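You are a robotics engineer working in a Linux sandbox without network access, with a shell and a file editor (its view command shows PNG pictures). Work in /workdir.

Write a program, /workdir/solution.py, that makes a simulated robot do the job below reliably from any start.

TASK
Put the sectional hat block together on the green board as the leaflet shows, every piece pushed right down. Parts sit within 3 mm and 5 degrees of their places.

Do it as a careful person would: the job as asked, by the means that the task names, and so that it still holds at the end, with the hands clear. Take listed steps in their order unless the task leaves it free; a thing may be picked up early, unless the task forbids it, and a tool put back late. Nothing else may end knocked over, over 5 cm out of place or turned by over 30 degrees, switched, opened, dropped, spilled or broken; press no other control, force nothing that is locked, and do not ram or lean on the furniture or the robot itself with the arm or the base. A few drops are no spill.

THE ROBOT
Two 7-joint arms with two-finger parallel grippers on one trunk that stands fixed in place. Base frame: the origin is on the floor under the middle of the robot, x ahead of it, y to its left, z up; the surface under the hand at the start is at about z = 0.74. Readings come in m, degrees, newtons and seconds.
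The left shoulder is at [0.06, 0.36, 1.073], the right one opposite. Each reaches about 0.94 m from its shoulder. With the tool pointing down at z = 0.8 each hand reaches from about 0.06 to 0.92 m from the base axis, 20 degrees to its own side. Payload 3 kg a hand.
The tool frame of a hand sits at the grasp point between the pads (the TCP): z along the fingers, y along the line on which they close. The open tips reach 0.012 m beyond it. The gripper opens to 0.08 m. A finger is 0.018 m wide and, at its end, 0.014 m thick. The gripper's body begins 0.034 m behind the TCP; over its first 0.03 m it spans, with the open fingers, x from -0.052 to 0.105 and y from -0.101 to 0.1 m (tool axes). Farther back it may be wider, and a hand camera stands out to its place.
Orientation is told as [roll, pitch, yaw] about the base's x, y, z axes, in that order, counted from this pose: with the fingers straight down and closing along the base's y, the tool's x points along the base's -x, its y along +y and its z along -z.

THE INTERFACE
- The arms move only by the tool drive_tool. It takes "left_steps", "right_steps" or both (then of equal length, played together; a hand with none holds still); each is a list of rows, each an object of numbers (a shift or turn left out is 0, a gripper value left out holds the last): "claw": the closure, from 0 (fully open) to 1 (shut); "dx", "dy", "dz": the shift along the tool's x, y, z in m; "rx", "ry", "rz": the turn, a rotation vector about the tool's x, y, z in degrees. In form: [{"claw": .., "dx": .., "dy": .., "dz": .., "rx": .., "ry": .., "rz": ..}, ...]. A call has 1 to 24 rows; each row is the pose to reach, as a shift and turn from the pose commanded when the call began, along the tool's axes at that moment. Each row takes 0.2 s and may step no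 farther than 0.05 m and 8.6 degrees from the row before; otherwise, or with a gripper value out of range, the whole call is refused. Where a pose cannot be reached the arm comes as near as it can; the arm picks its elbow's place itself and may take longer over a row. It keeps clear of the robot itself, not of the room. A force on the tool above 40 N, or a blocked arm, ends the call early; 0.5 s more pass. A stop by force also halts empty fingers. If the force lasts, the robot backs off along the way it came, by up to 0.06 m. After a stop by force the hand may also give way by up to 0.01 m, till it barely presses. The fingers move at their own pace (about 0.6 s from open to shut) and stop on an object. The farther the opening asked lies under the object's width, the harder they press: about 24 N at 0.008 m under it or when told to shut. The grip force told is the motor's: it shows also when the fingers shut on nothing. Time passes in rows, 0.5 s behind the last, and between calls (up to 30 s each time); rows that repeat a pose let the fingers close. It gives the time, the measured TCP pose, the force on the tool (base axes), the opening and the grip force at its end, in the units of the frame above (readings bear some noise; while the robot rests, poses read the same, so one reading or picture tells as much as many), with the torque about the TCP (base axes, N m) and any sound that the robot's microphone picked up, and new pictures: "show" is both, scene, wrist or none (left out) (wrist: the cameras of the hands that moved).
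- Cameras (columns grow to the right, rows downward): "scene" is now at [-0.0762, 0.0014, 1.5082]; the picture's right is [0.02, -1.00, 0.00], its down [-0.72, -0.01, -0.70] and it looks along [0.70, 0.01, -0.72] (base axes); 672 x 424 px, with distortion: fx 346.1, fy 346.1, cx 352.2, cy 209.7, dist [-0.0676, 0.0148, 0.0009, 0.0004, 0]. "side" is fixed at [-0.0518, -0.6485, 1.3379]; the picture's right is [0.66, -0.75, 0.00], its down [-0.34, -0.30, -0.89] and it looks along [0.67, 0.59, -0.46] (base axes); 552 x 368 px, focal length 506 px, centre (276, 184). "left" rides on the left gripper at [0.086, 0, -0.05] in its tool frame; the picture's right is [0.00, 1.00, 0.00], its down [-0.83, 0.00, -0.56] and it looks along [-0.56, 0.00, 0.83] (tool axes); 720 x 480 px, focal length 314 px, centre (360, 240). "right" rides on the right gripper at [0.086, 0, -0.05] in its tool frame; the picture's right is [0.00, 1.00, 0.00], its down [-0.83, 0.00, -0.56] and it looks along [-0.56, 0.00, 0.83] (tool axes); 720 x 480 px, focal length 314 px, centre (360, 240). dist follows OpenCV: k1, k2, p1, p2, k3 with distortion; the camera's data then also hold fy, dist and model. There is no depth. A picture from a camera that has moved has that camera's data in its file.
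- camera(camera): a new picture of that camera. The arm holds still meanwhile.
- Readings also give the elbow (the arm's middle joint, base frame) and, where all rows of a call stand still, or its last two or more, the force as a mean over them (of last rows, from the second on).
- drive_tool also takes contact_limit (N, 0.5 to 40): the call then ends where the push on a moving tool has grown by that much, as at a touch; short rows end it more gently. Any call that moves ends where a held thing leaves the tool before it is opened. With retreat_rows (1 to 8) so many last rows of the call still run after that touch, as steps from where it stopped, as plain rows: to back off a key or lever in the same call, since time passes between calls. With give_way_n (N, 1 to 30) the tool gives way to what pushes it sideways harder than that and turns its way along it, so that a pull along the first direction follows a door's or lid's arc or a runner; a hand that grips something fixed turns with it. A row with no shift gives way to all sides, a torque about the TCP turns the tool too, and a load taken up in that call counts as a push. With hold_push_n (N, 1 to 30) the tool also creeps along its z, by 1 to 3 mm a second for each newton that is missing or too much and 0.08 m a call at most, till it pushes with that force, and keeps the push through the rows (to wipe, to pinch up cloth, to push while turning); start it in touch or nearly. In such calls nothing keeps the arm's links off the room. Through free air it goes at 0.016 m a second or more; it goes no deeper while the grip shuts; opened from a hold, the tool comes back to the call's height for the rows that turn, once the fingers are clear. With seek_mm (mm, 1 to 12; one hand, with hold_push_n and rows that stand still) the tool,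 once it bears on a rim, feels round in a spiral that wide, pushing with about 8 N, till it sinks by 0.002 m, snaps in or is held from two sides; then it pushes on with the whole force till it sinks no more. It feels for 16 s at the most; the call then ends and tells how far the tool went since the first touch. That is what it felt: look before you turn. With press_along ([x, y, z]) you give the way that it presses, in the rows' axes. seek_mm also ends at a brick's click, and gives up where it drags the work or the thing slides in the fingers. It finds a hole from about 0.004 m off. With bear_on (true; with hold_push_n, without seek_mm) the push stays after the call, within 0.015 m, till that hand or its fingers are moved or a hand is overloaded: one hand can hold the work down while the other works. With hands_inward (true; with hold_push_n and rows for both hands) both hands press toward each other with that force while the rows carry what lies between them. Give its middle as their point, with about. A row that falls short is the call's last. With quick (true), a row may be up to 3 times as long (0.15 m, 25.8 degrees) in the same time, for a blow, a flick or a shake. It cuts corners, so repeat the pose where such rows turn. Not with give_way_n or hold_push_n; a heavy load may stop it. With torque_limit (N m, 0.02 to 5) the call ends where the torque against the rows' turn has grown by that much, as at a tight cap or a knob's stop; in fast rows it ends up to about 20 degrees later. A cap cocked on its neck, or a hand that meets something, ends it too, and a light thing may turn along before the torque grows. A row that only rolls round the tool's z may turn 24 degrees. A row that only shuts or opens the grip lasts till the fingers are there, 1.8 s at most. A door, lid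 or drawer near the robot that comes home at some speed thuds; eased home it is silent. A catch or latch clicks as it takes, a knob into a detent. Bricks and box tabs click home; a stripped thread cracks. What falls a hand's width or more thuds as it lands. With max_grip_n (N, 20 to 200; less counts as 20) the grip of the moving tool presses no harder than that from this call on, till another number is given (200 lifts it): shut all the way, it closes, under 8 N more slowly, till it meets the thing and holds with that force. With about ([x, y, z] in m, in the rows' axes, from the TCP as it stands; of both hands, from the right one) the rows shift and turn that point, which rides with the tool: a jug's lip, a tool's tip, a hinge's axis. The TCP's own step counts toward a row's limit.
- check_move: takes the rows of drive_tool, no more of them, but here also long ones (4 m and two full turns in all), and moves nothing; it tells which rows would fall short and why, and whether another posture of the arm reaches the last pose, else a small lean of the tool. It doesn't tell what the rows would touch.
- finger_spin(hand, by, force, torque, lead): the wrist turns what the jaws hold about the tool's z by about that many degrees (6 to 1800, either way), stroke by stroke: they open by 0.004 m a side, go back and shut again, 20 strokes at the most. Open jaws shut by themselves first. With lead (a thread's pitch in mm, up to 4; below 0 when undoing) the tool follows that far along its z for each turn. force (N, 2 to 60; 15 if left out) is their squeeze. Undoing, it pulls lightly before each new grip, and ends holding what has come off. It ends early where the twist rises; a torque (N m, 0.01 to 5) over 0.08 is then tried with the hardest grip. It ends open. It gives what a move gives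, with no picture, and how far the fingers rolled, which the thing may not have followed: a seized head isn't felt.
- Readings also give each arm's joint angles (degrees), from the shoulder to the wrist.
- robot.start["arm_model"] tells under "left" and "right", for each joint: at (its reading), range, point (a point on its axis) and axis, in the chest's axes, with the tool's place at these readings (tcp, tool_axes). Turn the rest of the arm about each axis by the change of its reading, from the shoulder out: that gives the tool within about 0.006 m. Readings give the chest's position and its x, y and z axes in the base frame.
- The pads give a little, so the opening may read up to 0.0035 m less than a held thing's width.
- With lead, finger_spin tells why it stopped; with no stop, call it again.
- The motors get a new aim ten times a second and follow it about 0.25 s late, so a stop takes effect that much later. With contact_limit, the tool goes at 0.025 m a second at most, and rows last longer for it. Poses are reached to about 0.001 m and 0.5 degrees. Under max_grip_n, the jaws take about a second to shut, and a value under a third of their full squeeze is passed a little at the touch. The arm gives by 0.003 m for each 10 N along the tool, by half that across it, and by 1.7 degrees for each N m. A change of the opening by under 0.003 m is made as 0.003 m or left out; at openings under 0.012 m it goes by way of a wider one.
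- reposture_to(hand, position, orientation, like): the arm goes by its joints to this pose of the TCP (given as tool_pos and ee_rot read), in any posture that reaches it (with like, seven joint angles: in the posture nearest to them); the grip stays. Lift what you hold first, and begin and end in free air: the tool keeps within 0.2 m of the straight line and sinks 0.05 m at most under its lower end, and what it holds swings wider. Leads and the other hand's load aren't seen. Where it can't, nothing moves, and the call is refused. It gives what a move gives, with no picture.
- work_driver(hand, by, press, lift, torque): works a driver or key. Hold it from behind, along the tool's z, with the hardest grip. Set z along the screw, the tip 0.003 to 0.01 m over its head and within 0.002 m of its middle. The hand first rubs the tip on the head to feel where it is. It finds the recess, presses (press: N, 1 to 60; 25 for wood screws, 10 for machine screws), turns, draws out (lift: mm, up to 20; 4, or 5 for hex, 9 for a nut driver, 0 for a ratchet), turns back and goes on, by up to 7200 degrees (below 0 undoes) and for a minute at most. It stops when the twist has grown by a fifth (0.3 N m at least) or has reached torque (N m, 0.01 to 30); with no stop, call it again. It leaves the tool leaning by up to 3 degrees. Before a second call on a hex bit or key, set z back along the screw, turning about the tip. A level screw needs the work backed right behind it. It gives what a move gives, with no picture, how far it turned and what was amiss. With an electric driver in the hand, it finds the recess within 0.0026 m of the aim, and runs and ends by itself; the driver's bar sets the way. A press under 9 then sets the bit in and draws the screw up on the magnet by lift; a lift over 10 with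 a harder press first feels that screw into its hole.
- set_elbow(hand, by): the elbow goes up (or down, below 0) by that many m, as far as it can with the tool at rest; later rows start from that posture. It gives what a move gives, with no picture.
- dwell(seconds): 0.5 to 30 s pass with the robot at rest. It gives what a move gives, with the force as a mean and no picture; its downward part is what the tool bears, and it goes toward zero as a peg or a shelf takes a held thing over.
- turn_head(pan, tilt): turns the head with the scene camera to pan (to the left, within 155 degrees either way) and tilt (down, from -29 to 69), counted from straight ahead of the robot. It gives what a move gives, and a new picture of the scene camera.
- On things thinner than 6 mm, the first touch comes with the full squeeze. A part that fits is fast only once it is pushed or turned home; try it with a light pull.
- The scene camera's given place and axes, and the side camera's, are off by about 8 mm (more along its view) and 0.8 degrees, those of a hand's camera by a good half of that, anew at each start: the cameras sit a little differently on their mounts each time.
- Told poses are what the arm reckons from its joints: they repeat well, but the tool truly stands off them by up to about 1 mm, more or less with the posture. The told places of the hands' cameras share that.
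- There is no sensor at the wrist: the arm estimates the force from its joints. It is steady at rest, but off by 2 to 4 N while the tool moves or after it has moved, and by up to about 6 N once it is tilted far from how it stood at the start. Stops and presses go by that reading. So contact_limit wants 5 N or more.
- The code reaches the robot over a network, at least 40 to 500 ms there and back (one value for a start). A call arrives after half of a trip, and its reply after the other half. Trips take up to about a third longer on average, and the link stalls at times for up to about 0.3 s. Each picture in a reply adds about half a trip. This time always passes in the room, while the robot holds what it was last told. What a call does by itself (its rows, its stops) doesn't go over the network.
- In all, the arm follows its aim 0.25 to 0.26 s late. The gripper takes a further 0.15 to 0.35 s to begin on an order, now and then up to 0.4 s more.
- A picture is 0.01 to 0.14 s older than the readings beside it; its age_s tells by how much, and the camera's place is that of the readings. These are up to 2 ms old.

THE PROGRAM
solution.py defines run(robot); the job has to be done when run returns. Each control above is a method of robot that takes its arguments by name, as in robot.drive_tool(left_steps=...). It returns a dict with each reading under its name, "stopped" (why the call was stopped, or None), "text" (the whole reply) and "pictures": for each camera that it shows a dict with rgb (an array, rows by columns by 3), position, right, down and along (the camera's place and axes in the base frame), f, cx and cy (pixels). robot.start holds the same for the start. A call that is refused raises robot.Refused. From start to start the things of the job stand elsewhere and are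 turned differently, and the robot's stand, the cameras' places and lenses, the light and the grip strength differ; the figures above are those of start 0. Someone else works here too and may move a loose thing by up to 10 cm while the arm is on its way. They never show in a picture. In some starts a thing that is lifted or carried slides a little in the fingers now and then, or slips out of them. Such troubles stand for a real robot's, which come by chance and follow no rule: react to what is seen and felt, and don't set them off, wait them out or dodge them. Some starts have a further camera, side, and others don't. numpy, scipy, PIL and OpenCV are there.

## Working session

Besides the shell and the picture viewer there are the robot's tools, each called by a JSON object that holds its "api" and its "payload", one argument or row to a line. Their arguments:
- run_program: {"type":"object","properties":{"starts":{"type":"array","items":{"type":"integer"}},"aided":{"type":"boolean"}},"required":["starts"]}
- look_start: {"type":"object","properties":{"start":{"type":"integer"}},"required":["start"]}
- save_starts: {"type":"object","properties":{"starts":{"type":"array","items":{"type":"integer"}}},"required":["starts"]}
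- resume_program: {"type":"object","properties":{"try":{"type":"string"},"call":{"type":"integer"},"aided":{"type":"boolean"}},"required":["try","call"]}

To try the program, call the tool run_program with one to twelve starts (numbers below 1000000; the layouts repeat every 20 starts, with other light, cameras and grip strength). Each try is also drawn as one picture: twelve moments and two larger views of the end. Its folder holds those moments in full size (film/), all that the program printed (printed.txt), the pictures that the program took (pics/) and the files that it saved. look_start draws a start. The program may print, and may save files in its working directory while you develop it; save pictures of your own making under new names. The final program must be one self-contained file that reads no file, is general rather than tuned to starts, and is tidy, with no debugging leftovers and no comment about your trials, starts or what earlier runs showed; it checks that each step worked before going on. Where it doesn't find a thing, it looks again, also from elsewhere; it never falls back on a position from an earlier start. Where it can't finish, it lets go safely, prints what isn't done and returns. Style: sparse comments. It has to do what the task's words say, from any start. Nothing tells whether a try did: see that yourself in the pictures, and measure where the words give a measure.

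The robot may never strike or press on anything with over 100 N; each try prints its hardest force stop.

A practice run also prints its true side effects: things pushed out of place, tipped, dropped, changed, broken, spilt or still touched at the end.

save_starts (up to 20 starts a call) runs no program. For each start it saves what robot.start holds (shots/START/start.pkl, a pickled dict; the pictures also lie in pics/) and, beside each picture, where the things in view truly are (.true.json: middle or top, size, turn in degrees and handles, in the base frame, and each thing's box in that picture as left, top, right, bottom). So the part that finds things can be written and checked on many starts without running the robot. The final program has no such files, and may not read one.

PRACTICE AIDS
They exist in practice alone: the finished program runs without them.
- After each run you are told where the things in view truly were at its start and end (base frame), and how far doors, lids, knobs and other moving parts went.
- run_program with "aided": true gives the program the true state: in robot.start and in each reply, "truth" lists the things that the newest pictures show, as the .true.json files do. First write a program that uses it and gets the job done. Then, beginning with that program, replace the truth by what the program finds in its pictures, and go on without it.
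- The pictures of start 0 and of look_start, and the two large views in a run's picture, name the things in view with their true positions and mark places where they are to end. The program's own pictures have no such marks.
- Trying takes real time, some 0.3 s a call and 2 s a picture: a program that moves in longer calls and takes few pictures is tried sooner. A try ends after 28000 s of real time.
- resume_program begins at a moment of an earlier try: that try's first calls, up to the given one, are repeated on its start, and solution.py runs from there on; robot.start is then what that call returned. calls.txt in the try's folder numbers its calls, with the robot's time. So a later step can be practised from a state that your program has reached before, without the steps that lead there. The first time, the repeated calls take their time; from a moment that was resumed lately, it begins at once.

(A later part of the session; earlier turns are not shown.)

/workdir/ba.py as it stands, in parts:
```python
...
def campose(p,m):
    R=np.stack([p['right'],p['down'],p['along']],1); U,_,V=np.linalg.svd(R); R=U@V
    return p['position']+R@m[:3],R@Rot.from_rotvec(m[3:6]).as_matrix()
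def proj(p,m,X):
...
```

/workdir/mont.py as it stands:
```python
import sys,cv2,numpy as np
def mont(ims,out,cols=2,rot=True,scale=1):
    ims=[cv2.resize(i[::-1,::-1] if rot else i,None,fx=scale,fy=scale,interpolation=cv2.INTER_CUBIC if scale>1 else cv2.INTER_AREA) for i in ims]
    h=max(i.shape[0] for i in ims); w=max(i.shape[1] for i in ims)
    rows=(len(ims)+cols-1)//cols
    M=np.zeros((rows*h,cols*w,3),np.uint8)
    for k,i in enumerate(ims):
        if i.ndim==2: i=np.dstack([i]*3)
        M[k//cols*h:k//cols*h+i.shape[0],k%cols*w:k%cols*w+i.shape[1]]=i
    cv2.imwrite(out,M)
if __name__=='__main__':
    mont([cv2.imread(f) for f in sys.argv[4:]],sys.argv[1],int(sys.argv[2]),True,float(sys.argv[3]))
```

```bash
cd /workdir
mkdir -p src; cat > src/a_geom.py <<'EOF'
"""Builds the sectional hat block on its board with two arms and their hand cameras."""
from itertools import permutations, product

import cv2
import numpy as np
from scipy.ndimage import gaussian_filter1d
from scipy.optimize import least_squares
from scipy.spatial import ConvexHull
from scipy.spatial.transform import Rotation

TABLE_Z = 0.74
BOARD_SIZE = (0.245, 0.27, 0.018)
CROWN_AXES = (0.074, 0.088)
BRIM_AXES = (0.117, 0.131)
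CROWN_HEIGHT = 0.075
BRIM_HEIGHT = 0.024
TOOL_DOWN = np.diag([-1.0, 1.0, -1.0, 1.0])


# Rigid poses are 4 x 4 matrices; lengths are in m and angles in degrees.

def shift(x=0.0, y=0.0, z=0.0):
    pose = np.eye(4)
    pose[:3, 3] = x, y, z
    return pose


def turn(x=0.0, y=0.0, z=0.0):
    pose = np.eye(4)
    pose[:3, :3] = Rotation.from_rotvec([x, y, z], degrees=True).as_matrix()
    return pose


def twist(six):
    return shift(*six[:3]) @ turn(*six[3:])


def untwist(pose):
    return np.r_[pose[:3, 3], Rotation.from_matrix(pose[:3, :3]).as_rotvec(degrees=True)]


def inverse(pose):
    return np.linalg.inv(pose)


def apply(pose, points):
    return np.asarray(points) @ pose[:3, :3].T + pose[:3, 3]


def flat_pose(x, y, z, yaw):
    return shift(x, y, z) @ turn(z=yaw)


def yaw_of(pose):
    return np.degrees(np.arctan2(pose[1, 0] - pose[0, 1], pose[0, 0] + pose[1, 1]))


def tilt_of(pose):
    return np.degrees(np.arccos(np.clip(pose[2, 2], -1, 1)))


def wrap(angle, period=360.0):
    return (angle + period / 2) % period - period / 2


def unit(vectors):
    return vectors / (np.linalg.norm(vectors, axis=-1, keepdims=True) + 1e-12)


def dots(a, b):
    return (a * b).sum(-1)


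def box_corners(xs, ys, zs):
    return np.array(list(product(xs, ys, zs)), float)


def hull_planes(points):
    return np.unique(ConvexHull(points).equations.round(5), axis=0)

EOF
cat > src/c_view.py <<'EOF'

class View:
    """One picture with its camera; pose is the told one until a mount correction is put on."""

    def __init__(self, picture, mount=None):
        self.rgb = picture["rgb"].astype(np.float32)
        u, _, vt = np.linalg.svd(np.column_stack([picture[k] for k in ("right", "down", "along")]))
        self.told = shift(*picture["position"])
        self.told[:3, :3] = u @ vt
        self.pose = self.told if mount is None else self.told @ mount
        self.focal = np.array([picture["f"], picture.get("fy", picture["f"])])
        self.centre = np.array([picture["cx"], picture["cy"]]) - 0.5
        self.radial = picture.get("dist", (0.0, 0.0))[:2]
        self.clear = np.ones(self.rgb.shape[:2], np.float32)
        self.tool = None

    def project(self, points, pose=None):
        pose = self.pose if pose is None else pose
        local = (points - pose[:3, 3]) @ pose[:3, :3]
        ray = np.clip(local[..., :2] / np.maximum(local[..., 2:], 1e-3), -3, 3)
        r2 = (ray ** 2).sum(-1, keepdims=True)
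        return ray * (1 + self.radial[0] * r2 + self.radial[1] * r2 ** 2) * self.focal + self.centre

    def sample(self, image, pixels):
        pixels = pixels.astype(np.float32)
        return cv2.remap(image, pixels[..., 0], pixels[..., 1], cv2.INTER_LINEAR)

    def is_clear(self, pixels):
        return self.sample(self.clear, pixels[None])[0] > 0.99

    def mask_out(self, points, margin):
        outline = cv2.convexHull(self.project(points).round().astype(np.int32))
        cv2.fillConvexPoly(self.clear, outline, 0)
        cv2.polylines(self.clear, [outline], True, 0, 2 * margin)

    def profiles(self, image, pixels, normals, steps):
        """Image values along each normal, averaged over a short stretch of the edge."""
        along = np.stack([normals[:, 1], -normals[:, 0]], 1)[:, None]
        line = pixels[:, None] + steps[None, :, None] * normals[:, None]
        return sum(self.sample(image, line + k * along) for k in (-1.5, 0, 1.5)) / 3


def plane_grid(low, high, z, step):
    xs, ys = (np.arange(low[i], high[i], step) for i in (0, 1))
    return np.stack(np.meshgrid(xs, ys, [z], indexing="ij"), -1)[:, :, 0]


def best_peaks(response, steps, reach):
    """Per row, the place and height of the best local peak, near ones preferred."""
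    left, mid, right = response[:, :-2], response[:, 1:-1], response[:, 2:]
    away = np.abs(steps[1:-1]) / np.reshape(reach, (-1, 1))
    merit = np.where((mid > left) & (mid >= right) & (away <= 1), mid * (1 - 0.6 * away ** 2), 0)
    rows, k = np.arange(len(mid)), merit.argmax(1)
    a, b, c = left[rows, k], mid[rows, k], right[rows, k]
    fine = np.clip((a - c) / (2 * (a - 2 * b + c) - 1e-9), -0.5, 0.5)
    return steps[k + 1] + fine * (steps[1] - steps[0]), np.where(merit[rows, k] > 0, b, 0)


def image_normals(view, points, tangents):
    pixels = view.project(points)
    along = unit(view.project(points + 1e-3 * tangents) - pixels)
    return pixels, np.stack([-along[:, 1], along[:, 0]], 1)


def board_lines():
    """Points and directions on the white outline that is painted on the board."""
    points, tangents = [], []
    t = np.linspace(0, 2 * np.pi, 120, endpoint=False)
    for a, b in (CROWN_AXES, BRIM_AXES):
        points.append(np.c_[a * np.cos(t), b * np.sin(t)])
        tangents.append(np.c_[-a * np.sin(t), b * np.cos(t)])
    strokes = [((-0.06, y), (0.06, y), 20) for y in (-0.03, -0.023, 0.023, 0.03)]
    strokes += [((x, -0.017), (x, 0.017), 8) for x in (-0.018, 0.018)]
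    for corner in np.array(list(product((-1, 1), repeat=2))) / np.sqrt(2):
        strokes.append((corner * np.add(CROWN_AXES, 0.005), corner * np.add(BRIM_AXES, -0.005), 8))
    for start, end, count in strokes:
        points.append(np.linspace(start, end, count))
        tangents.append(np.tile(np.subtract(end, start), (count, 1)))
    return tuple(np.pad(a, ((0, 0), (0, 1))) for a in (np.vstack(points), unit(np.vstack(tangents))))


LINE_POINTS, LINE_TANGENTS = board_lines()


def search_board(view, low, high, step=0.002):
    """Coarse pose of the board in one picture, and how well its white lines match there."""
    grid = plane_grid(np.subtract(low, 0.14), np.add(high, 0.14), TABLE_Z + BOARD_SIZE[2], step)
    pixels = view.project(grid)
    grey = np.log(view.sample(view.rgb.mean(2), pixels) + 20)
    valid = cv2.erode(view.sample(view.clear, pixels), np.ones((7, 7))) > 0.99
    ridge = cv2.morphologyEx(grey, cv2.MORPH_TOPHAT, np.ones((7, 7), np.uint8))
    ridge = cv2.GaussianBlur(np.minimum(ridge, 0.4) * valid, (0, 0), 1.0)
    ridge += np.random.default_rng(0).normal(0, 0.01, ridge.shape).astype(np.float32)
    half = int(0.14 / step)
    best = (-1.0, None)
    for yaw in range(-90, 90, 4):
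        stencil = np.zeros((2 * half + 1,) * 2, np.float32)
        cells = (apply(turn(z=yaw), LINE_POINTS)[:, :2] / step).round().astype(int) + half
        stencil[cells[:, 0], cells[:, 1]] = 1
        match = cv2.matchTemplate(ridge, cv2.GaussianBlur(stencil, (0, 0), 1.5), cv2.TM_CCOEFF_NORMED)
        _, score, _, (j, i) = cv2.minMaxLoc(match)
        if score > best[0]:
            best = (score, flat_pose(*grid[i + half, j + half], yaw))
    return best


def match_lines(view, board, reach, solids=()):
    """The outline's points that are found in the picture, with their pixels and normals."""
    points = apply(board, LINE_POINTS)
    pixels, normals = image_normals(view, points, LINE_TANGENTS @ board[:3, :3].T)
    steps = np.arange(-reach - 6, reach + 6, 0.5)
    grey = np.log(view.profiles(view.rgb, pixels, normals, steps).mean(2) + 30)
    offset, height = best_peaks(-gaussian_filter1d(grey, 3.2, axis=1, order=2) * 10, steps, reach)
    seen = view.is_clear(pixels) & ~hidden(view.pose[:3, 3], points, solids)
    found = seen & (height > 0.05)
    return LINE_POINTS[found], (pixels + offset[:, None] * normals)[found], normals[found]


def hidden(eye, points, solids):
    """Which points have one of the convex solids (planes, pose) between them and the eye."""
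    blocked = np.zeros(len(points), bool)
    for planes, pose in solids:
        back = inverse(pose)
        start, ends = apply(back, eye), apply(back, points)
        gap = planes[:, :3] @ start + planes[:, 3]
        rate = (ends - start) @ planes[:, :3].T
        cut = -gap / np.where(np.abs(rate) < 1e-9, 1e-9, rate)
        enter = np.where(rate < 0, cut, 0).max(1)
        leave = np.where(rate >= 0, cut, 1).min(1)
        blocked |= enter < leave - 0.002 / np.linalg.norm(ends - start, axis=1)
    return blocked


def calibrate(views, board, solids=()):
    """Fits the camera's mount and the board's pose to several pictures of the board."""
    guess = np.r_[np.zeros(6), board[:3, 3], yaw_of(board)]
    spread = np.r_[[0.005] * 3, [0.5] * 3, 1.0, 1.0, 0.0007, 90.0]
    prior = np.r_[np.zeros(6), board[:2, 3], TABLE_Z + BOARD_SIZE[2], yaw_of(board)]
    matches = []
    for view in views:
        _, seen = search_board(view, board[:2, 3] - 0.035, board[:2, 3] + 0.035)
        seen = seen @ turn(z=180 * round((yaw_of(board) - yaw_of(seen)) / 180))
        for reach in (8, 5, 3, 2):
            seen = fit_board(view, seen, reach, solids)
        matches.append(match_lines(view, seen, 2, solids))

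    def misfit(x):
        mount, pose = twist(x[:6]), flat_pose(*x[6:])
        parts = [dots(v.project(apply(pose, p), v.told @ mount) - q, n) for v, (p, q, n) in zip(views, matches)]
        return np.concatenate(parts)

    def cost(x, scale):
        error = misfit(x)
        return np.r_[0.2 * error / np.sqrt(1 + np.abs(error) / scale), (x - prior) / spread]

    for scale in (5.0, 0.7):
        guess = least_squares(cost, guess, args=(scale,), x_scale=np.minimum(spread, [0.005, 0.5][0] + spread * 0 + (spread > 0.1) * 0.5)).x
    share = (np.abs(misfit(guess)) < 1.5).sum() / (len(views) * len(LINE_POINTS))
    return twist(guess[:6]), flat_pose(*guess[6:]), share


def solve_step(rows, errors, weights, offset, spread):
    """One damped least-squares step for a pose that stands offset from its prior."""
    scaled = rows * spread
    normal = scaled.T @ (scaled * weights[:, None]) + np.eye(6)
    return spread * np.linalg.solve(normal, -scaled.T @ (weights * errors) - offset / spread)


def pose_rows(view, pose, points, normals):
    """How far points move along their image normals per unit of twist in the pose's frame."""
    world = apply(pose, points)
    base = view.project(world)
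    slope = np.stack([dots(view.project(world + 1e-5 * pose[:3, i]) - base, normals) for i in range(3)], 1) / 1e-5
    return np.c_[slope, np.cross(points, slope) * np.pi / 180]


def fit_board(view, board, reach, solids=()):
    points, pixels, normals = match_lines(view, board, reach, solids)
    start, spread = board, np.array([0.01, 0.01, 0.01, 1, 1, 3])
    for _ in range(4):
        errors = dots(view.project(apply(board, points)) - pixels, normals)
        weights = 1 / (1 + (4 * errors / reach) ** 2)
        rows = pose_rows(view, board, points, normals)
        board = board @ twist(solve_step(rows, errors, weights, untwist(inverse(start) @ board), spread))
    return board

EOF
cat > t_board.py <<'EOF'
exec(open('src/a_geom.py').read()+open('src/c_view.py').read())
import pickle,time
for s in range(20):
    st=pickle.load(open(f'shots/{s}/start.pkl','rb'));o=[]
    for c in('scene','left','right'):
        t=time.time();sc,b=search_board(View(st['pictures'][c]),(.35,-.4),(.9,.4))
        o.append('%s %.2f (%.3f %.3f %3.0f)'%(c,sc,b[0,3],b[1,3],yaw_of(b)))
    print(s,*o,'%.1fs'%(time.time()-t))
S=pickle.load(open('runs/003_start0/shots.pkl','rb'))
for h in('left','right'):
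  for sel in(range(12),(0,2,7,9),(5,4,8,9)):
    V=[View(s) for s in S if s['cam']==h and s['tag']=='board'];t=time.time()
    m,b,sh=calibrate([V[i] for i in sel],flat_pose(.70,.01,.758,2))
    print(h,(untwist(m)*[1e3,1e3,1e3,1,1,1]).round(2),(b[:3,3]*1e3).round(1),yaw_of(b).round(2),round(sh,2),round(time.time()-t,1))
EOF
python3 t_board.py
```

```text
0 scene 0.64 (0.670 0.020   2) left 0.66 (0.698 0.030  -2) right 0.51 (0.678 0.008   2) 0.2s
1 scene 0.73 (0.592 -0.020   2) left 0.69 (0.596 -0.026   2) right 0.74 (0.590 -0.032  -2) 0.2s
2 scene 0.53 (0.674 -0.128  -2) left 0.69 (0.642 -0.128   2) right 0.40 (0.624 -0.152   2) 0.2s
3 scene 0.74 (0.698 0.014  -2) left 0.70 (0.686 0.020   2) right 0.75 (0.688 0.018   2) 0.2s
4 scene 0.65 (0.618 -0.022   2) left 0.69 (0.588 -0.026   2) right 0.83 (0.586 -0.028  -2) 0.2s
5 scene 0.69 (0.596 -0.084   2) left 0.53 (0.592 -0.074  -2) right 0.48 (0.588 -0.084  -2) 0.2s
6 scene 0.77 (0.642 0.072   2) left 0.60 (0.646 0.062   2) right 0.70 (0.642 0.076  -2) 0.2s
7 scene 0.66 (0.684 0.034   2) left 0.62 (0.696 0.018  -2) right 0.43 (0.692 0.030   2) 0.2s
8 scene 0.62 (0.602 0.026  -2) left 0.67 (0.596 0.022  -2) right 0.65 (0.608 0.028  -2) 0.2s
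9 scene 0.74 (0.686 0.074   2) left 0.52 (0.688 0.074  -2) right 0.77 (0.692 0.066   2) 0.2s
10 scene 0.48 (0.608 -0.124   2) left 0.64 (0.644 -0.128  -2) right 0.65 (0.638 -0.130   2) 0.2s
11 scene 0.68 (0.708 -0.030   2) left 0.56 (0.690 -0.024   2) right 0.59 (0.688 -0.034   2) 0.2s
12 scene 0.70 (0.698 0.016   2) left 0.67 (0.688 0.018  -2) right 0.67 (0.692 0.024  -2) 0.2s
13 scene 0.76 (0.704 0.008   2) left 0.64 (0.690 0.018   2) right 0.71 (0.694 0.016  -2) 0.2s
14 scene 0.59 (0.576 -0.074   2) left 0.50 (0.586 -0.082  -2) right 0.52 (0.596 -0.072  -2) 0.2s
15 scene 0.74 (0.742 0.008  -2) left 0.69 (0.744 0.020   2) right 0.65 (0.752 0.028   2) 0.2s
16 scene 0.68 (0.582 -0.086  -2) left 0.48 (0.584 -0.076  -2) right 0.47 (0.588 -0.080   2) 0.2s
17 scene 0.65 (0.706 -0.030   2) left 0.66 (0.680 -0.024   2) right 0.62 (0.704 -0.018  -2) 0.2s
18 scene 0.78 (0.636 0.012   2) left 0.55 (0.644 0.022  -2) right 0.56 (0.634 0.010   2) 0.2s
19 scene 0.64 (0.676 -0.078   2) left 0.65 (0.698 -0.082   2) right 0.51 (0.694 -0.082  -2) 0.2s
left [-4.37 -1.17 -6.65  0.49 -0.47 -0.23] [692.6  19.1 757.8] -0.26 0.96 1.1
left [-4.37 -1.23 -6.81  0.46 -0.55 -0.19] [692.5  19.1 757.9] -0.3 0.97 0.4
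left [-4.02 -1.86 -6.76  0.35 -0.55 -0.13] [692.5  19.  757.8] -0.39 0.97 0.4
right [-1.84  2.47 -9.42 -0.17  0.17  0.02] [691.   19.6 757.7] 0.3 0.98 1.2
right [-0.68  2.43 -9.65 -0.18 -0.06  0.09] [690.8  19.5 757.8] 0.14 0.98 0.4
right [-1.35  2.7  -9.32 -0.14  0.07  0.02] [691.1  19.6 757.8] 0.25 0.97 0.4
```

```bash
cd /workdir; cat > src/b_shapes.py <<'EOF'

class Shape:
    """A kind of piece, as a stack of outlines. Its x points outward from the board's middle,
    and its origin lies under the middle of its bounding box."""

    def __init__(self, name, rings, wood, seats, holes=(), parts=None):
        rings = np.array(rings, float)
        self.name, self.wood, self.seats = name, wood, seats
        self.radius = (rings[..., 0].max() + rings[..., 0].min()) / 2
        self.rings = rings - [self.radius, 0, 0]
        self.corners = self.rings.reshape(-1, 3)
        self.height = self.corners[:, 2].max()
        self.solids = [hull_planes(self.rings[:, part].reshape(-1, 3)) for part in parts or [slice(None)]]
        self.holes = [(x - self.radius, y) for x, y in holes]
        self.points, self.tangents, self.faces = self.sample_edges()

    def sample_edges(self, spacing=0.003):
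        """Points along all edges, with the edge's direction and the normals of its two faces."""
        ring, ahead = self.rings, np.roll(self.rings, -1, 1)
        walls = unit(np.cross(ahead[1:] - ring[:-1], ring[1:] - ahead[:-1]))
        cap = np.tile([0.0, 0.0, 1.0], (1, ring.shape[1], 1))
        faces = np.concatenate([-cap, walls, cap])
        groups = [(ring, ahead, faces[:-1], faces[1:]), (ring[:-1], ring[1:], walls, np.roll(walls, 1, 1))]
        samples = []
        for group in groups:
            for a, b, first, second in zip(*(g.reshape(-1, 3) for g in group)):
                count = max(1, int(np.linalg.norm(b - a) / spacing))
                samples += [(a + (b - a) * (i + 0.5) / count, unit(b - a), first, second) for i in range(count)]
        for (x, y), t in product(self.holes, np.linspace(0, 2 * np.pi, 12, endpoint=False)):
            out = np.array([np.cos(t), np.sin(t), 0])
            samples.append(([x, y, self.height] + HOLE_RADIUS * out, np.cross(out, [0, 0, 1]), [0, 0, 1], -out))
        samples = np.array(samples, float)
        return samples[:, 0], samples[:, 1], samples[:, 2:]

    def visible(self, eye):
        """Indices of the edge points that an eye (in the piece's frame) sees as outline or crease."""
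        facing = dots((eye - self.points)[:, None], self.faces) > 0
        crease = dots(self.faces[:, 0], self.faces[:, 1]) < 0.7
        index = np.nonzero((facing[:, 0] != facing[:, 1]) | (facing.all(1) & crease))[0]
        if len(self.solids) > 1:
            outside = self.points[index] + 0.002 * self.faces[index].sum(1)
            index = index[~hidden(eye, outside, [(planes, np.eye(4)) for planes in self.solids])]
        return index


def brim_rings(inner, outer):
    t = np.linspace(-0.774, 0.774, 13)
    outline = np.vstack([np.c_[outer[0] * np.cos(t), outer[1] * np.sin(t)],
                         np.c_[inner[0] * np.cos(t), -inner[1] * np.sin(t)]])
    return [np.c_[outline, np.full(len(outline), z)] for z in (0, BRIM_HEIGHT)]


def crown_rings(axes, outline, shoulder=0.014):
    """Outlines of a cut from the crown, whose top edge is rounded; outline(a, b, z) gives one."""
    levels = [(0, 0)] + [(CROWN_HEIGHT - shoulder * (1 - np.sin(t)), shoulder * (1 - np.cos(t)))
                         for t in np.linspace(0, np.pi / 2, 5)]
    return [[(x, y, z) for x, y in outline(axes[0] - inset, axes[1] - inset, z)] for z, inset in levels]


def arc(a, b, half_angle, count):
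    return [(a * np.cos(t), b * np.sin(t)) for t in np.linspace(-half_angle, half_angle, count)]


def end_outline(a, b, _):
    return arc(a, b, np.arccos(0.03 / a), 17)


def side_outline(a, b, z):
    inner = 0.0185 + 0.006 * z / CROWN_HEIGHT
    return [(inner, -0.0229)] + arc(a, b, np.arcsin(0.0229 / b), 5) + [(inner, 0.0229)]


def slip_outline(a, b, _):
    return [(x, side * b * np.sqrt(1 - (x / a) ** 2))
            for x, side in ((0.0235, -1), (0.0295, -1), (0.0295, 1), (0.0235, 1))]


def wedge_rings():
    return [[(x, -0.0228, z), (x, 0.0228, z), (-x, 0.0228, z), (-x, -0.0228, z)]
            for x, z in ((0.018, 0), (0.024, CROWN_HEIGHT))]


HOLE_RADIUS = 0.006
BRIM_PARTS = [list(range(i, i + 4)) + list(range(22 - i, 26 - i)) for i in (0, 3, 6, 9)]
LONG_BRIM = Shape("long brim piece", brim_rings((0.076, 0.09), BRIM_AXES), "light", (0, 180),
                  [(0.0885, -0.042), (0.0885, 0.042)], BRIM_PARTS)
SHORT_BRIM = Shape("short brim piece", brim_rings((0.09, 0.076), BRIM_AXES[::-1]), "dark", (-90, 90),
                   [(0.1015, -0.0365), (0.1015, 0.0365)], BRIM_PARTS)
END = Shape("crown end piece", crown_rings(CROWN_AXES[::-1], end_outline), "light", (90, -90))
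SIDE = Shape("crown side piece", crown_rings(CROWN_AXES, side_outline), "light", (0, 180))
WEDGE = Shape("crown wedge", wedge_rings(), "dark", (0,))
SLIP = Shape("sizing slip", crown_rings(CROWN_AXES[::-1], slip_outline), "red", (90, -90))
LEAFLET_ORDER = (LONG_BRIM, SHORT_BRIM, END, SIDE, WEDGE, SLIP)

EOF
cat > src/d_fit.py <<'EOF'

def match_edges(view, shape, pose, reach, solids):
    """Looks for the piece's visible edges within reach (m) of where the pose puts them."""
    eye = view.pose[:3, 3]
    index = shape.visible(apply(inverse(pose), eye))
    points = apply(pose, shape.points[index])
    pixels, normals = image_normals(view, points, shape.tangents[index] @ pose[:3, :3].T)
    seen = view.is_clear(pixels) & ~hidden(eye, points, solids) if len(index) else []
    if np.sum(seen) < 5:
        return None
    index, points, pixels, normals = index[seen], points[seen], pixels[seen], normals[seen]
    reach = np.clip(reach * view.focal[0] / np.linalg.norm(points - eye, axis=1), 1.5, 25)
    steps = np.arange(-reach.max() - 3, reach.max() + 3, 0.5)
    colours = view.profiles(view.rgb, pixels, normals, steps)
    slope = gaussian_filter1d(colours, 2.0, axis=1, order=1) * 2
    tint = slope - slope.mean(2, keepdims=True)
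    level = colours.mean((1, 2))[:, None] + 25
    offset, height = best_peaks(np.sqrt(slope.mean(2) ** 2 + 2 * (tint ** 2).sum(2)) / level, steps, reach)
    return (shape.points[index], pixels + offset[:, None] * normals, normals,
            np.clip((height - 0.012) / 0.04, 0, 1), reach)


def fit_piece(shape, pose, views, spread, reaches, solids=(), prior=None):
    """Draws the pose onto the edges in the views. spread says how free each of its six
    components is. Returns the pose and the share of the edges that the pictures bear out."""
    prior, spread, support = pose if prior is None else prior, np.asarray(spread, float), 0.0
    for reach in reaches:
        matches = [(view, match_edges(view, shape, pose, reach, [*solids, *view.solids])) for view in views]
        matches = [(view, *match) for view, match in matches if match]
        if not matches:
            return pose, 0.0
        strength, width = (np.concatenate([m[k] for m in matches]) for k in (4, 5))
        rows = np.vstack([pose_rows(view, pose, p, n) for view, p, _, n, _, _ in matches])
        for _ in range(4):
            errors = np.concatenate([dots(view.project(apply(pose, p)) - q, n) for view, p, q, n, _, _ in matches])
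            weights = 0.5 * strength / (1 + (errors / np.maximum(0.25 * width, 0.5)) ** 2)
            pose = pose @ twist(solve_step(rows, errors, weights, untwist(inverse(prior) @ pose), spread))
        support = np.mean(strength * np.exp(-0.5 * (errors / 1.0) ** 2))
    return pose, support

EOF
python3 - <<'EOF'
import re
s=open('/workdir/src/c_view.py').read()
s=s.replace("""        self.tool = None
""","""        self.tool = None
        self.solids = []
""")
s=s.replace("""    spread = np.r_[[0.005] * 3, [0.5] * 3, 1.0, 1.0, 0.0007, 90.0]""","""    spread = np.r_[0.004, 0.004, 0.008, [0.5] * 3, 0.1, 0.1, 0.0007, 20.0]""")
s=s.replace("x_scale=np.minimum(spread, [0.005, 0.5][0] + spread * 0 + (spread > 0.1) * 0.5)","x_scale=\"jac\"")
open('/workdir/src/c_view.py','w').write(s)
EOF
cat > dev.py <<'EOF'
import glob,pickle,time,json
exec(''.join(open(f).read() for f in sorted(glob.glob('/workdir/src/*.py'))))
from mont import mont
OFF={'long brim piece':90,'short brim piece':0,'crown end piece':0,'crown side piece':90,'crown wedge':90,'sizing slip':0}
SH={s.name:s for s in LEAFLET_ORDER}
def truth_pose(t): return flat_pose(t['centre'][0],t['centre'][1],t['foot_top_z'][0],t['yaw']+OFF[t['name']])
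def fmt(p): 
    u=untwist(inverse(flat_pose(*p[:3,3],yaw_of(p)))@p)
    return '(%.1f %.1f %.1f) yaw %.1f tilt %.1f %.1f'%(*(p[:3,3]*1000),yaw_of(p),u[3],u[4])
def mm(u): return np.round(np.array(u)*[1e3,1e3,1e3,1,1,1],2)
def draw(view,items,scale=2,gamma=0.8):
    im=(255*(view.rgb[...,::-1]/255)**gamma).astype(np.uint8)
    im=cv2.resize(im,None,fx=scale,fy=scale,interpolation=cv2.INTER_CUBIC)
    for shape,pose in items:
        if shape is None: P=apply(pose,LINE_POINTS)
        elif isinstance(shape,np.ndarray): P=apply(pose,shape)
        else: P=apply(pose,shape.points[shape.visible(apply(inverse(pose),view.pose[:3,3]))])
        for u in (view.project(P)+.5)*scale-.5:
            cv2.circle(im,tuple(np.round(u*16).astype(int)),16,(255,255,0),-1,cv2.LINE_AA,4)
    return im
EOF
cat > t2.py <<'EOF'
exec(open('dev.py').read())
S=pickle.load(open('runs/003_start0/shots.pkl','rb'))
T=json.load(open('shots/0/pics/000_scene.true.json'))['things']
cal={h:calibrate([View(s) for s in S if s['cam']==h and s['tag']=='board'],flat_pose(.70,.01,.758,2)) for h in('left','right')}
VB=[View(s,cal['left'][0]) for s in S if s['tag']=='brim'];VC=[View(s,cal['right'][0]) for s in S if s['tag']=='crown']
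P=[(SH[t['name']],truth_pose(t)) for t in T if t['name'] in SH]
out=[]
for sh,p in P:
    V=VB if 'brim' in sh.name else VC
    V=sorted(V,key=lambda v:np.linalg.norm(v.project(p[:3,3])-[360,200]))[:3]
    sol=[(pl,q) for s2,q in P if q is not p for pl in s2.solids]
    t=time.time();q,su=fit_piece(sh,p@shift(.002,.002),V,[.01,.01,.0005,.1,.1,5],(.006,.004,.002,.001),sol)
    print(sh.name,fmt(q),mm(untwist(inverse(p)@q)),round(su,2),round(time.time()-t,2));out.append((sh,q))
# pegs
b=cal['left'][1];t=np.linspace(0,6.28,16,endpoint=False)
def peg(x,y,h,r=.0055): return np.vstack([np.c_[x+rr*np.cos(t),y+rr*np.sin(t),0*t+z] for rr,z in((r,0),(r-.002,h))])
pegs=np.vstack([peg(a*x,c*y,h) for a in(1,-1) for c in(1,-1) for x,y,h in((.0885,.042,.022),(.0365,.1015,.022),(.028,.054,.016),(.048,0,.016))])
S2=pickle.load(open('runs/002_start0/shots.pkl','rb'))
v=View(S2[12],cal['left'][0])
mont([draw(VB[2],out,3)[100:1000,600:1600],draw(v,[(pegs,b)],3)[780:1400,400:1700]],'tmp/a.png',1)
EOF
python3 t2.py
```

```text
long brim piece (616.9 213.4 738.3) yaw 87.2 tilt -0.0 0.0 [-0.61 -0.95 -1.72 -0.03  0.04 -0.75] 0.81 0.05
short brim piece (690.7 299.1 739.2) yaw 89.6 tilt -0.0 0.0 [-0.92 -0.67 -0.81 -0.01  0.03 -0.37] 0.79 0.05
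crown end piece (601.4 -195.1 739.9) yaw -95.0 tilt 0.0 0.0 [ 0.13 -0.54 -0.08  0.01  0.01 -0.03] 0.86 0.04
crown side piece (721.1 -164.6 740.0) yaw 2.2 tilt 0.0 -0.0 [-1.89 -0.57  0.01  0.02 -0.01  0.15] 0.86 0.04
sizing slip (639.4 -362.1 744.8) yaw -89.8 tilt -0.0 0.1 [ 0.1  -0.62 -0.24 -0.01  0.11  0.25] 0.89 0.04
long brim piece (690.8 379.1 738.2) yaw 89.7 tilt -0.0 0.0 [-0.9  -0.75 -1.84 -0.02  0.03 -0.26] 0.77 0.05
short brim piece (714.3 469.0 738.6) yaw 95.2 tilt -0.0 -0.0 [-1.15 -1.19 -1.4  -0.01 -0.    0.19] 0.83 0.05
crown end piece (627.8 -292.2 740.1) yaw -80.7 tilt 0.0 -0.1 [ 0.12 -0.25  0.11  0.01 -0.05  0.28] 0.89 0.04
crown side piece (767.7 -340.0 740.0) yaw -20.5 tilt 0.0 0.0 [-1.16 -0.5   0.03  0.02  0.03  0.51] 0.86 0.04
sizing slip (639.3 -398.6 744.6) yaw -89.8 tilt -0.0 -0.1 [ 0.55 -0.68 -0.42 -0.01 -0.13  0.22] 0.92 0.04
crown wedge (655.0 -471.4 739.3) yaw 97.1 tilt -0.0 0.0 [-0.26  1.09 -0.66 -0.04  0.01  0.13] 0.83 0.04
```

View /workdir/tmp/a.png

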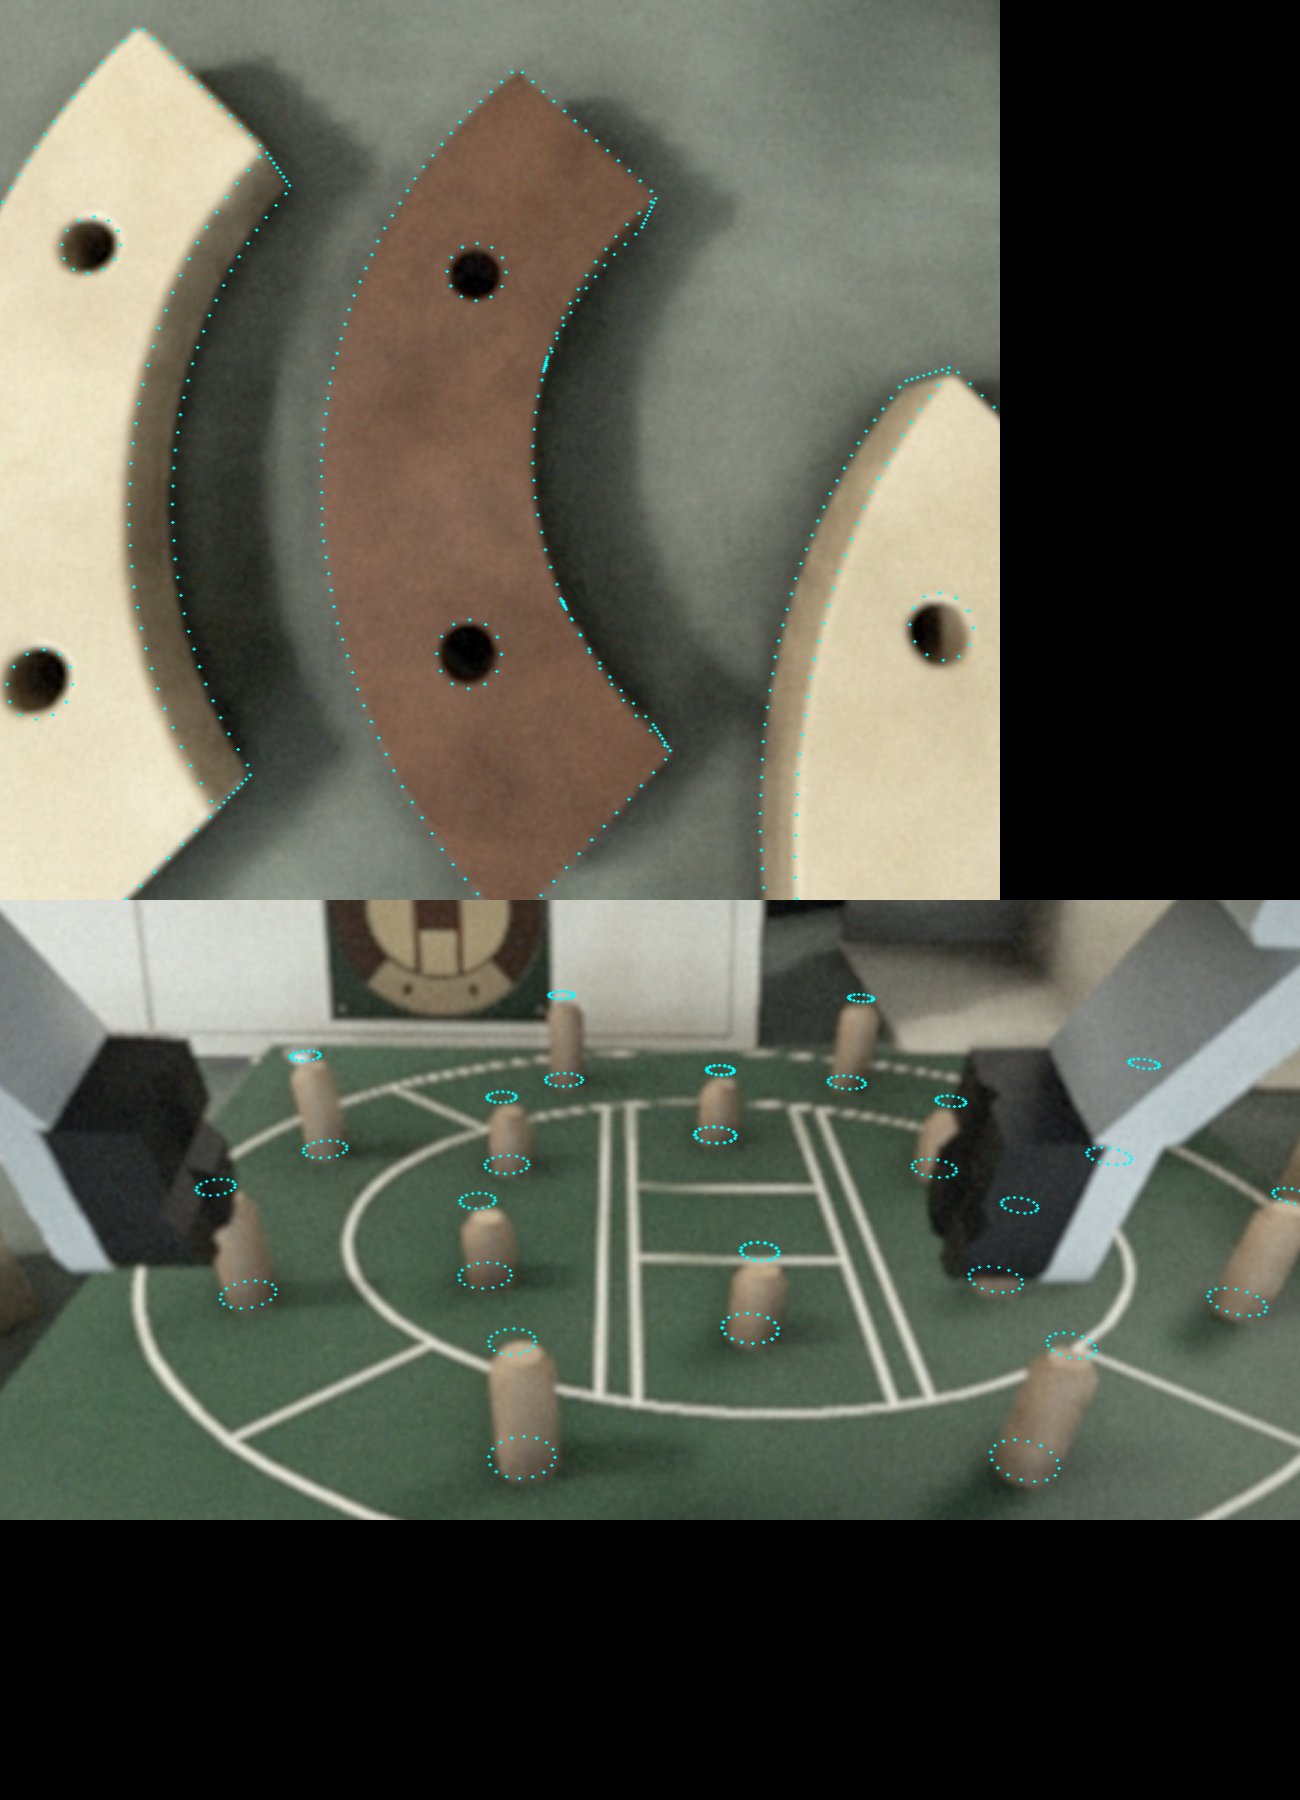

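```bash
cd /workdir
cat > src/f_arm.py <<'EOF'

class Trouble(Exception):
    """A step did not work out."""


def stance(yaw=0.0, pitch=0.0, roll=0.0):
    """Tool orientation; a positive pitch raises the hand camera."""
    return turn(z=yaw) @ turn(y=pitch) @ turn(x=roll) @ TOOL_DOWN


def finger_corners(opening):
    """Convex pieces of both fingers, in the tool frame."""
    pieces = []
    for side in (-1, 1):
        inner = opening / 2
        pad = box_corners((-0.009, 0.009), side * (inner + np.array([0, 0.014])), (-0.008, 0.012))
        root = box_corners((-0.0105, 0.0105), side * (inner + np.array([0.006, 0.026])), (-0.034,))
        pieces += [pad, np.vstack([pad[pad[:, 2] < 0], root])]
    return pieces


class Arm:
    def __init__(self, robot, side):
        self.robot, self.side = robot, side
        self.sign = 1 if side == "left" else -1
        self.mount = np.eye(4)
        self.board = None
        self.read(robot.start)
        self.camera = inverse(self.pose) @ View(robot.start["pictures"][side]).told
        model = robot.start["arm_model"][side]
        self.shoulder = np.add(robot.start["chest position"], model["point"][0])

    def read(self, reply):
        roll, pitch, yaw = reply[self.side + "_ee_rot"]
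        self.pose = shift(*reply[self.side + "_tool_pos"]) @ stance(yaw, pitch, roll)
        self.force = np.array(reply[self.side + "_force"])
        self.opening = reply[self.side + "_opening"]
        self.reply = reply

    def angles(self, pose):
        """Yaw, pitch and roll, with the yaw on the branch that the last joint can reach."""
        roll, pitch, yaw = Rotation.from_matrix((pose @ TOOL_DOWN)[:3, :3]).as_euler("xyz", degrees=True)
        middle = self.bearing(pose) - 45 * self.sign
        return np.array([middle + wrap(yaw - middle), pitch, roll])

    def bearing(self, pose):
        x, y = pose[:2, 3] - self.shoulder[:2]
        return np.degrees(np.arctan2(y, x))

    def drive(self, poses, opening=None, **options):
        """Plays the poses as rows; tells whether the call ran through without a stop."""
        back = inverse(self.pose)
        rows = [dict(zip(("dx", "dy", "dz", "rx", "ry", "rz"), untwist(back @ p).tolist())) for p in poses]
        if opening is not None:
            for row in rows:
                row["claw"] = float(np.clip(1 - opening / 0.08, 0, 1))
        self.read(self.robot.drive_tool(**{self.side + "_steps": rows}, **options))
        return not self.reply["stopped"]

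    def path(self, goal, step, spin=8.0):
        start, end = (np.r_[p[:3, 3], self.angles(p)] for p in (self.pose, goal))
        change = end - start
        count = int(max(np.linalg.norm(change[:3]) / step, np.linalg.norm(change[3:]) / spin * 1.1)) + 1
        shares = np.arange(1, count + 1) / count
        if count > 2:
            shares = np.r_[0.4, np.arange(1, count), count - 0.4, count] / count
        return [shift(*x[:3]) @ stance(*x[3:]) for x in start + shares[:, None] * change]

    def is_at(self, goal, within=0.004, degrees=2.0):
        error = untwist(inverse(self.pose) @ goal)
        return np.linalg.norm(error[:3]) < within and np.linalg.norm(error[3:]) < degrees

    def move(self, goal, step=0.035, opening=None, **options):
        """Goes straight to the goal; tells whether it arrived."""
        misses = 0
        while misses < 3:
            poses = self.path(goal, step)
            if not self.drive(poses[:20], opening, **options):
                return False
            if self.is_at(goal) and len(poses) <= 20:
                return True
            misses += not self.is_at(poses[:20][-1])
        return False

    def settle(self, goal):
        """Takes out what is left of the tracking error."""
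        for _ in range(4):
            if self.is_at(goal, 0.0003, 0.15):
                break
            self.drive([goal, goal])

    def grip(self, opening):
        self.drive([self.pose] * 2, opening)

    def look(self):
        view = View(self.robot.camera(camera=self.side)["pictures"][self.side], self.mount)
        view.tool = view.told @ inverse(self.camera)
        for corners in finger_corners(self.opening):
            grown = corners + 0.0015 * np.sign(corners - corners.mean(0))
            view.solids.append((hull_planes(grown), view.tool))
        return view

    def viewpoint(self, target, distance, yaw=0.0, pitch=0.0):
        """The tool pose from which the camera sees the target in the part clear of the fingers."""
        pose = stance(yaw, pitch)
        sight = pose[:3, :3] @ [-np.sin(np.radians(22)), 0, np.cos(np.radians(22))]
        return shift(*(target - distance * sight - pose[:3, :3] @ self.camera[:3, 3])) @ pose

EOF
sed -i 's/    seen = view.is_clear(pixels) \& ~hidden(view.pose\[:3, 3\], points, solids)/    seen = view.is_clear(pixels) \& ~hidden(view.pose[:3, 3], points, [*solids, *view.solids])/' src/c_view.py
cat > dbg.py <<'EOF'

import pickle
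OFF={'long brim piece':90,'short brim piece':0,'crown end piece':0,'crown side piece':90,'crown wedge':90,'sizing slip':0}
SH={s.name:s for s in LEAFLET_ORDER}
def truth_pose(t): return flat_pose(t['centre'][0],t['centre'][1],t['foot_top_z'][0],t['yaw']+OFF[t['name']])
def fmt(p):
    u=untwist(inverse(flat_pose(*p[:3,3],yaw_of(p)))@p)
    return '(%.1f %.1f %.1f) yaw %.1f tilt %.1f %.1f'%(*(p[:3,3]*1000),yaw_of(p),u[3],u[4])
def mm(u): return np.round(np.array(u)*[1e3,1e3,1e3,1,1,1],2).tolist()
SHOTS=[]
def snap(arm,tag,**kw):
    r=arm.robot.camera(camera=arm.side); pic=r['pictures'][arm.side]
    class F: 
        def camera(s,camera): return r
    rob=arm.robot; arm.robot=F(); v=arm.look(); arm.robot=rob
    SHOTS.append(dict(pic=pic,tag=tag,side=arm.side,mount=arm.mount,tool=v.tool,opening=arm.opening,truth=r.get('truth'),board=arm.board,**kw))
    v.truth=r.get('truth')
    return v
def st(arm):
    r=arm.reply; snd=[l for l in r['text'].split('\n') if not l.startswith(('left','right','chest','head','time'))]
    return 'p %s F %s T %s open %.1f t %.1f %s'%((arm.pose[:3,3]*1000).round(1).tolist(),r[arm.side+'_force'],r[arm.side+'_ft_torque'],arm.opening*1000,r['time_s'],snd or '')
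def calib(arm,board):
    V=[]
    for yaw,pitch,d in ((0,-12,.25),(-75,10,.25),(-150,12,.27),(0,10,.3)):
        arm.move(arm.viewpoint(board[:3,3],d,yaw*arm.sign,pitch)); V.append(snap(arm,'cal'))
    arm.mount,arm.board,sh=calibrate(V,board)
    print(arm.side,mm(untwist(arm.mount)),fmt(arm.board),sh)
EOF
cat > exp1.py <<'EOF'
def run(robot):
    try: run2(robot)
    finally: pickle.dump(SHOTS,open('shots.pkl','wb'))
def run2(robot):
    L,R=Arm(robot,'left'),Arm(robot,'right')
    T=[(SH[t['name']],truth_pose(t)) for t in robot.start['truth'] if t['name'] in SH]
    _,board=search_board(View(robot.start['pictures']['scene']),(.35,-.4),(.9,.4))
    park=lambda a:a.move(shift(.4,.4*a.sign,1.0)@stance())
    park(R);calib(L,board);park(L);calib(R,board);park(R)
    for shape in LEAFLET_ORDER:
        arm=L if 'brim' in shape.name else R
        if shape is END: park(L)
        cand=sorted([p for s,p in T if s is shape],key=lambda p:abs(p[1,3]))
        if shape is LONG_BRIM: seats=(180,0)
        else: seats=shape.seats
        for seat,pose in zip(seats,cand):
            goal=arm.board@turn(z=seat)@shift(shape.radius)
            gx,gz,w={LONG_BRIM:(.0965-shape.radius,.017,.041),SHORT_BRIM:(.1105-shape.radius,.017,.041),END:(0,.052,.058),SIDE:(.0478-shape.radius,.052,.052),WEDGE:(0,.068,.046),SLIP:(0,.063,.006)}[shape]
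            opts=[]
            for rel in ((0,180) if shape is WEDGE else (90,-90)):
              for fl in ((0,180) if shape is WEDGE else (0,)):
                G=shift(gx,0,gz)@stance(rel)
                m=max(abs(arm.angles(q@G)[0]-arm.bearing(q@G)+45*arm.sign) for q in (pose,goal@turn(z=fl)))
                opts.append((m,rel,fl,G))
            m,rel,fl,G=min(opts,key=lambda o:o[0]);goal=goal@turn(z=fl)
            print('==',shape.name,'seat',seat,'rel',rel,round(m),fmt(pose))
            up=lambda p,z:shift(z=z-p[2,3])@p
            arm.move(up(arm.pose,.95));arm.move(up(pose@G,.95),opening=.08)
            V=[snap(arm,'pre')];arm.move(shift(z=.06)@pose@G);V.append(snap(arm,'pre'))
            pose,su=fit_piece(shape,pose,V,[.01,.01,.0003,.1,.1,5],(.005,.003,.0015,.001))
            print('fit',fmt(pose),su)
            arm.move(shift(z=.04)@pose@G,opening=w+.012);arm.settle(shift(z=.04)@pose@G)
            arm.move(pose@G,step=.012);print('down',st(arm));arm.settle(pose@G)
            arm.grip(0);print('shut',st(arm))
            v=snap(arm,'shut',shape=shape.name,pose=pose)
            p2,su=fit_piece(shape,pose,[v],[.003,.003,.0001,.05,.05,3],(.003,.002,.001,.001));print('shut fit',mm(untwist(inverse(pose)@p2)),su)
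            held=inverse(v.tool)@p2
            p3,su=fit_piece(shape,p2,[v],[.003,.003,.003,3,3,3],(.002,.001,.001));print('  free',mm(untwist(inverse(p2)@p3)),su)
            arm.move(up(arm.pose,.93+gz-.017));print('up',st(arm))
            hov=up(goal@inverse(held),.93+gz-.017)
            if seat==seats[0] and shape in(END,SIDE,WEDGE,SLIP):
                arm.move(shift(.45,-.05,1.08)@stance(arm.angles(hov)[0]))
                L.move(shift(.45,.3,.95)@stance(-90,-50));L.move(shift(.45,.12,.9)@stance(-90,-75));snap(L,'under');L.move(shift(.45,.3,.95)@stance(-90,-50));park(L)
            arm.move(hov)
            z0={SIDE:.08,WEDGE:.082,SLIP:.082}.get(shape,.03)
            arm.move(shift(z=z0)@goal@inverse(held));arm.settle(shift(z=z0)@goal@inverse(held))
            v=snap(arm,'hover',shape=shape.name,pose=arm.pose@held)
            p3,su=fit_piece(shape,v.tool@held,[v],[.003,.003,.003,3,3,3],(.004,.002,.001,.001));print('hover free',mm(untwist(inverse(v.tool@held)@p3)),su)
            if shape is SIDE: held=inverse(v.tool)@p3
            zend={WEDGE:.021,SLIP:.026}.get(shape,-.002)
            zs=np.r_[np.arange(.08,.03,-.012) if z0>.05 else [],np.arange(.026,zend-1e-4,-.004)]
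            for z in zs:
                g=shift(z=z)@goal@inverse(held);arm.move(g,step=.004);print('  z %.0f'%(z*1e3),'piece',fmt(arm.pose@held),st(arm))
                if arm.force[2]>15 or arm.reply['stopped']: break
            arm.grip(w+.007);arm.move(shift(z=.06)@arm.pose,step=.02)
            v=snap(arm,'released',shape=shape.name,pose=goal)
            print('truth',[(t['centre'],t['yaw'],t['tilt'],t['foot_top_z']) for t in v.truth if t['name']==shape.name])
            top=goal@shift(gx,0,shape.height+.012)@stance(rel)
            arm.move(shift(z=.035)@top,opening=0);arm.grip(0)
            arm.move(shift(z=-.002)@top,step=.005,contact_limit=12);print('touch',round((arm.pose[2,3]-top[2,3])*1e3,1),st(arm))
            arm.drive([arm.pose]*12,hold_push_n=25);print('push',round((arm.pose[2,3]-top[2,3])*1e3,1),st(arm))
            arm.move(shift(z=.1)@top,opening=.08)
            v=snap(arm,'pushed',shape=shape.name,pose=goal)
            print('truth',[(t['centre'],t['yaw'],t['tilt'],t['foot_top_z']) for t in v.truth if t['name']==shape.name])
    park(R)
EOF
cat src/*.py dbg.py exp1.py > solution.py; python3 -c "import solution"
```

```text
(no output)
```

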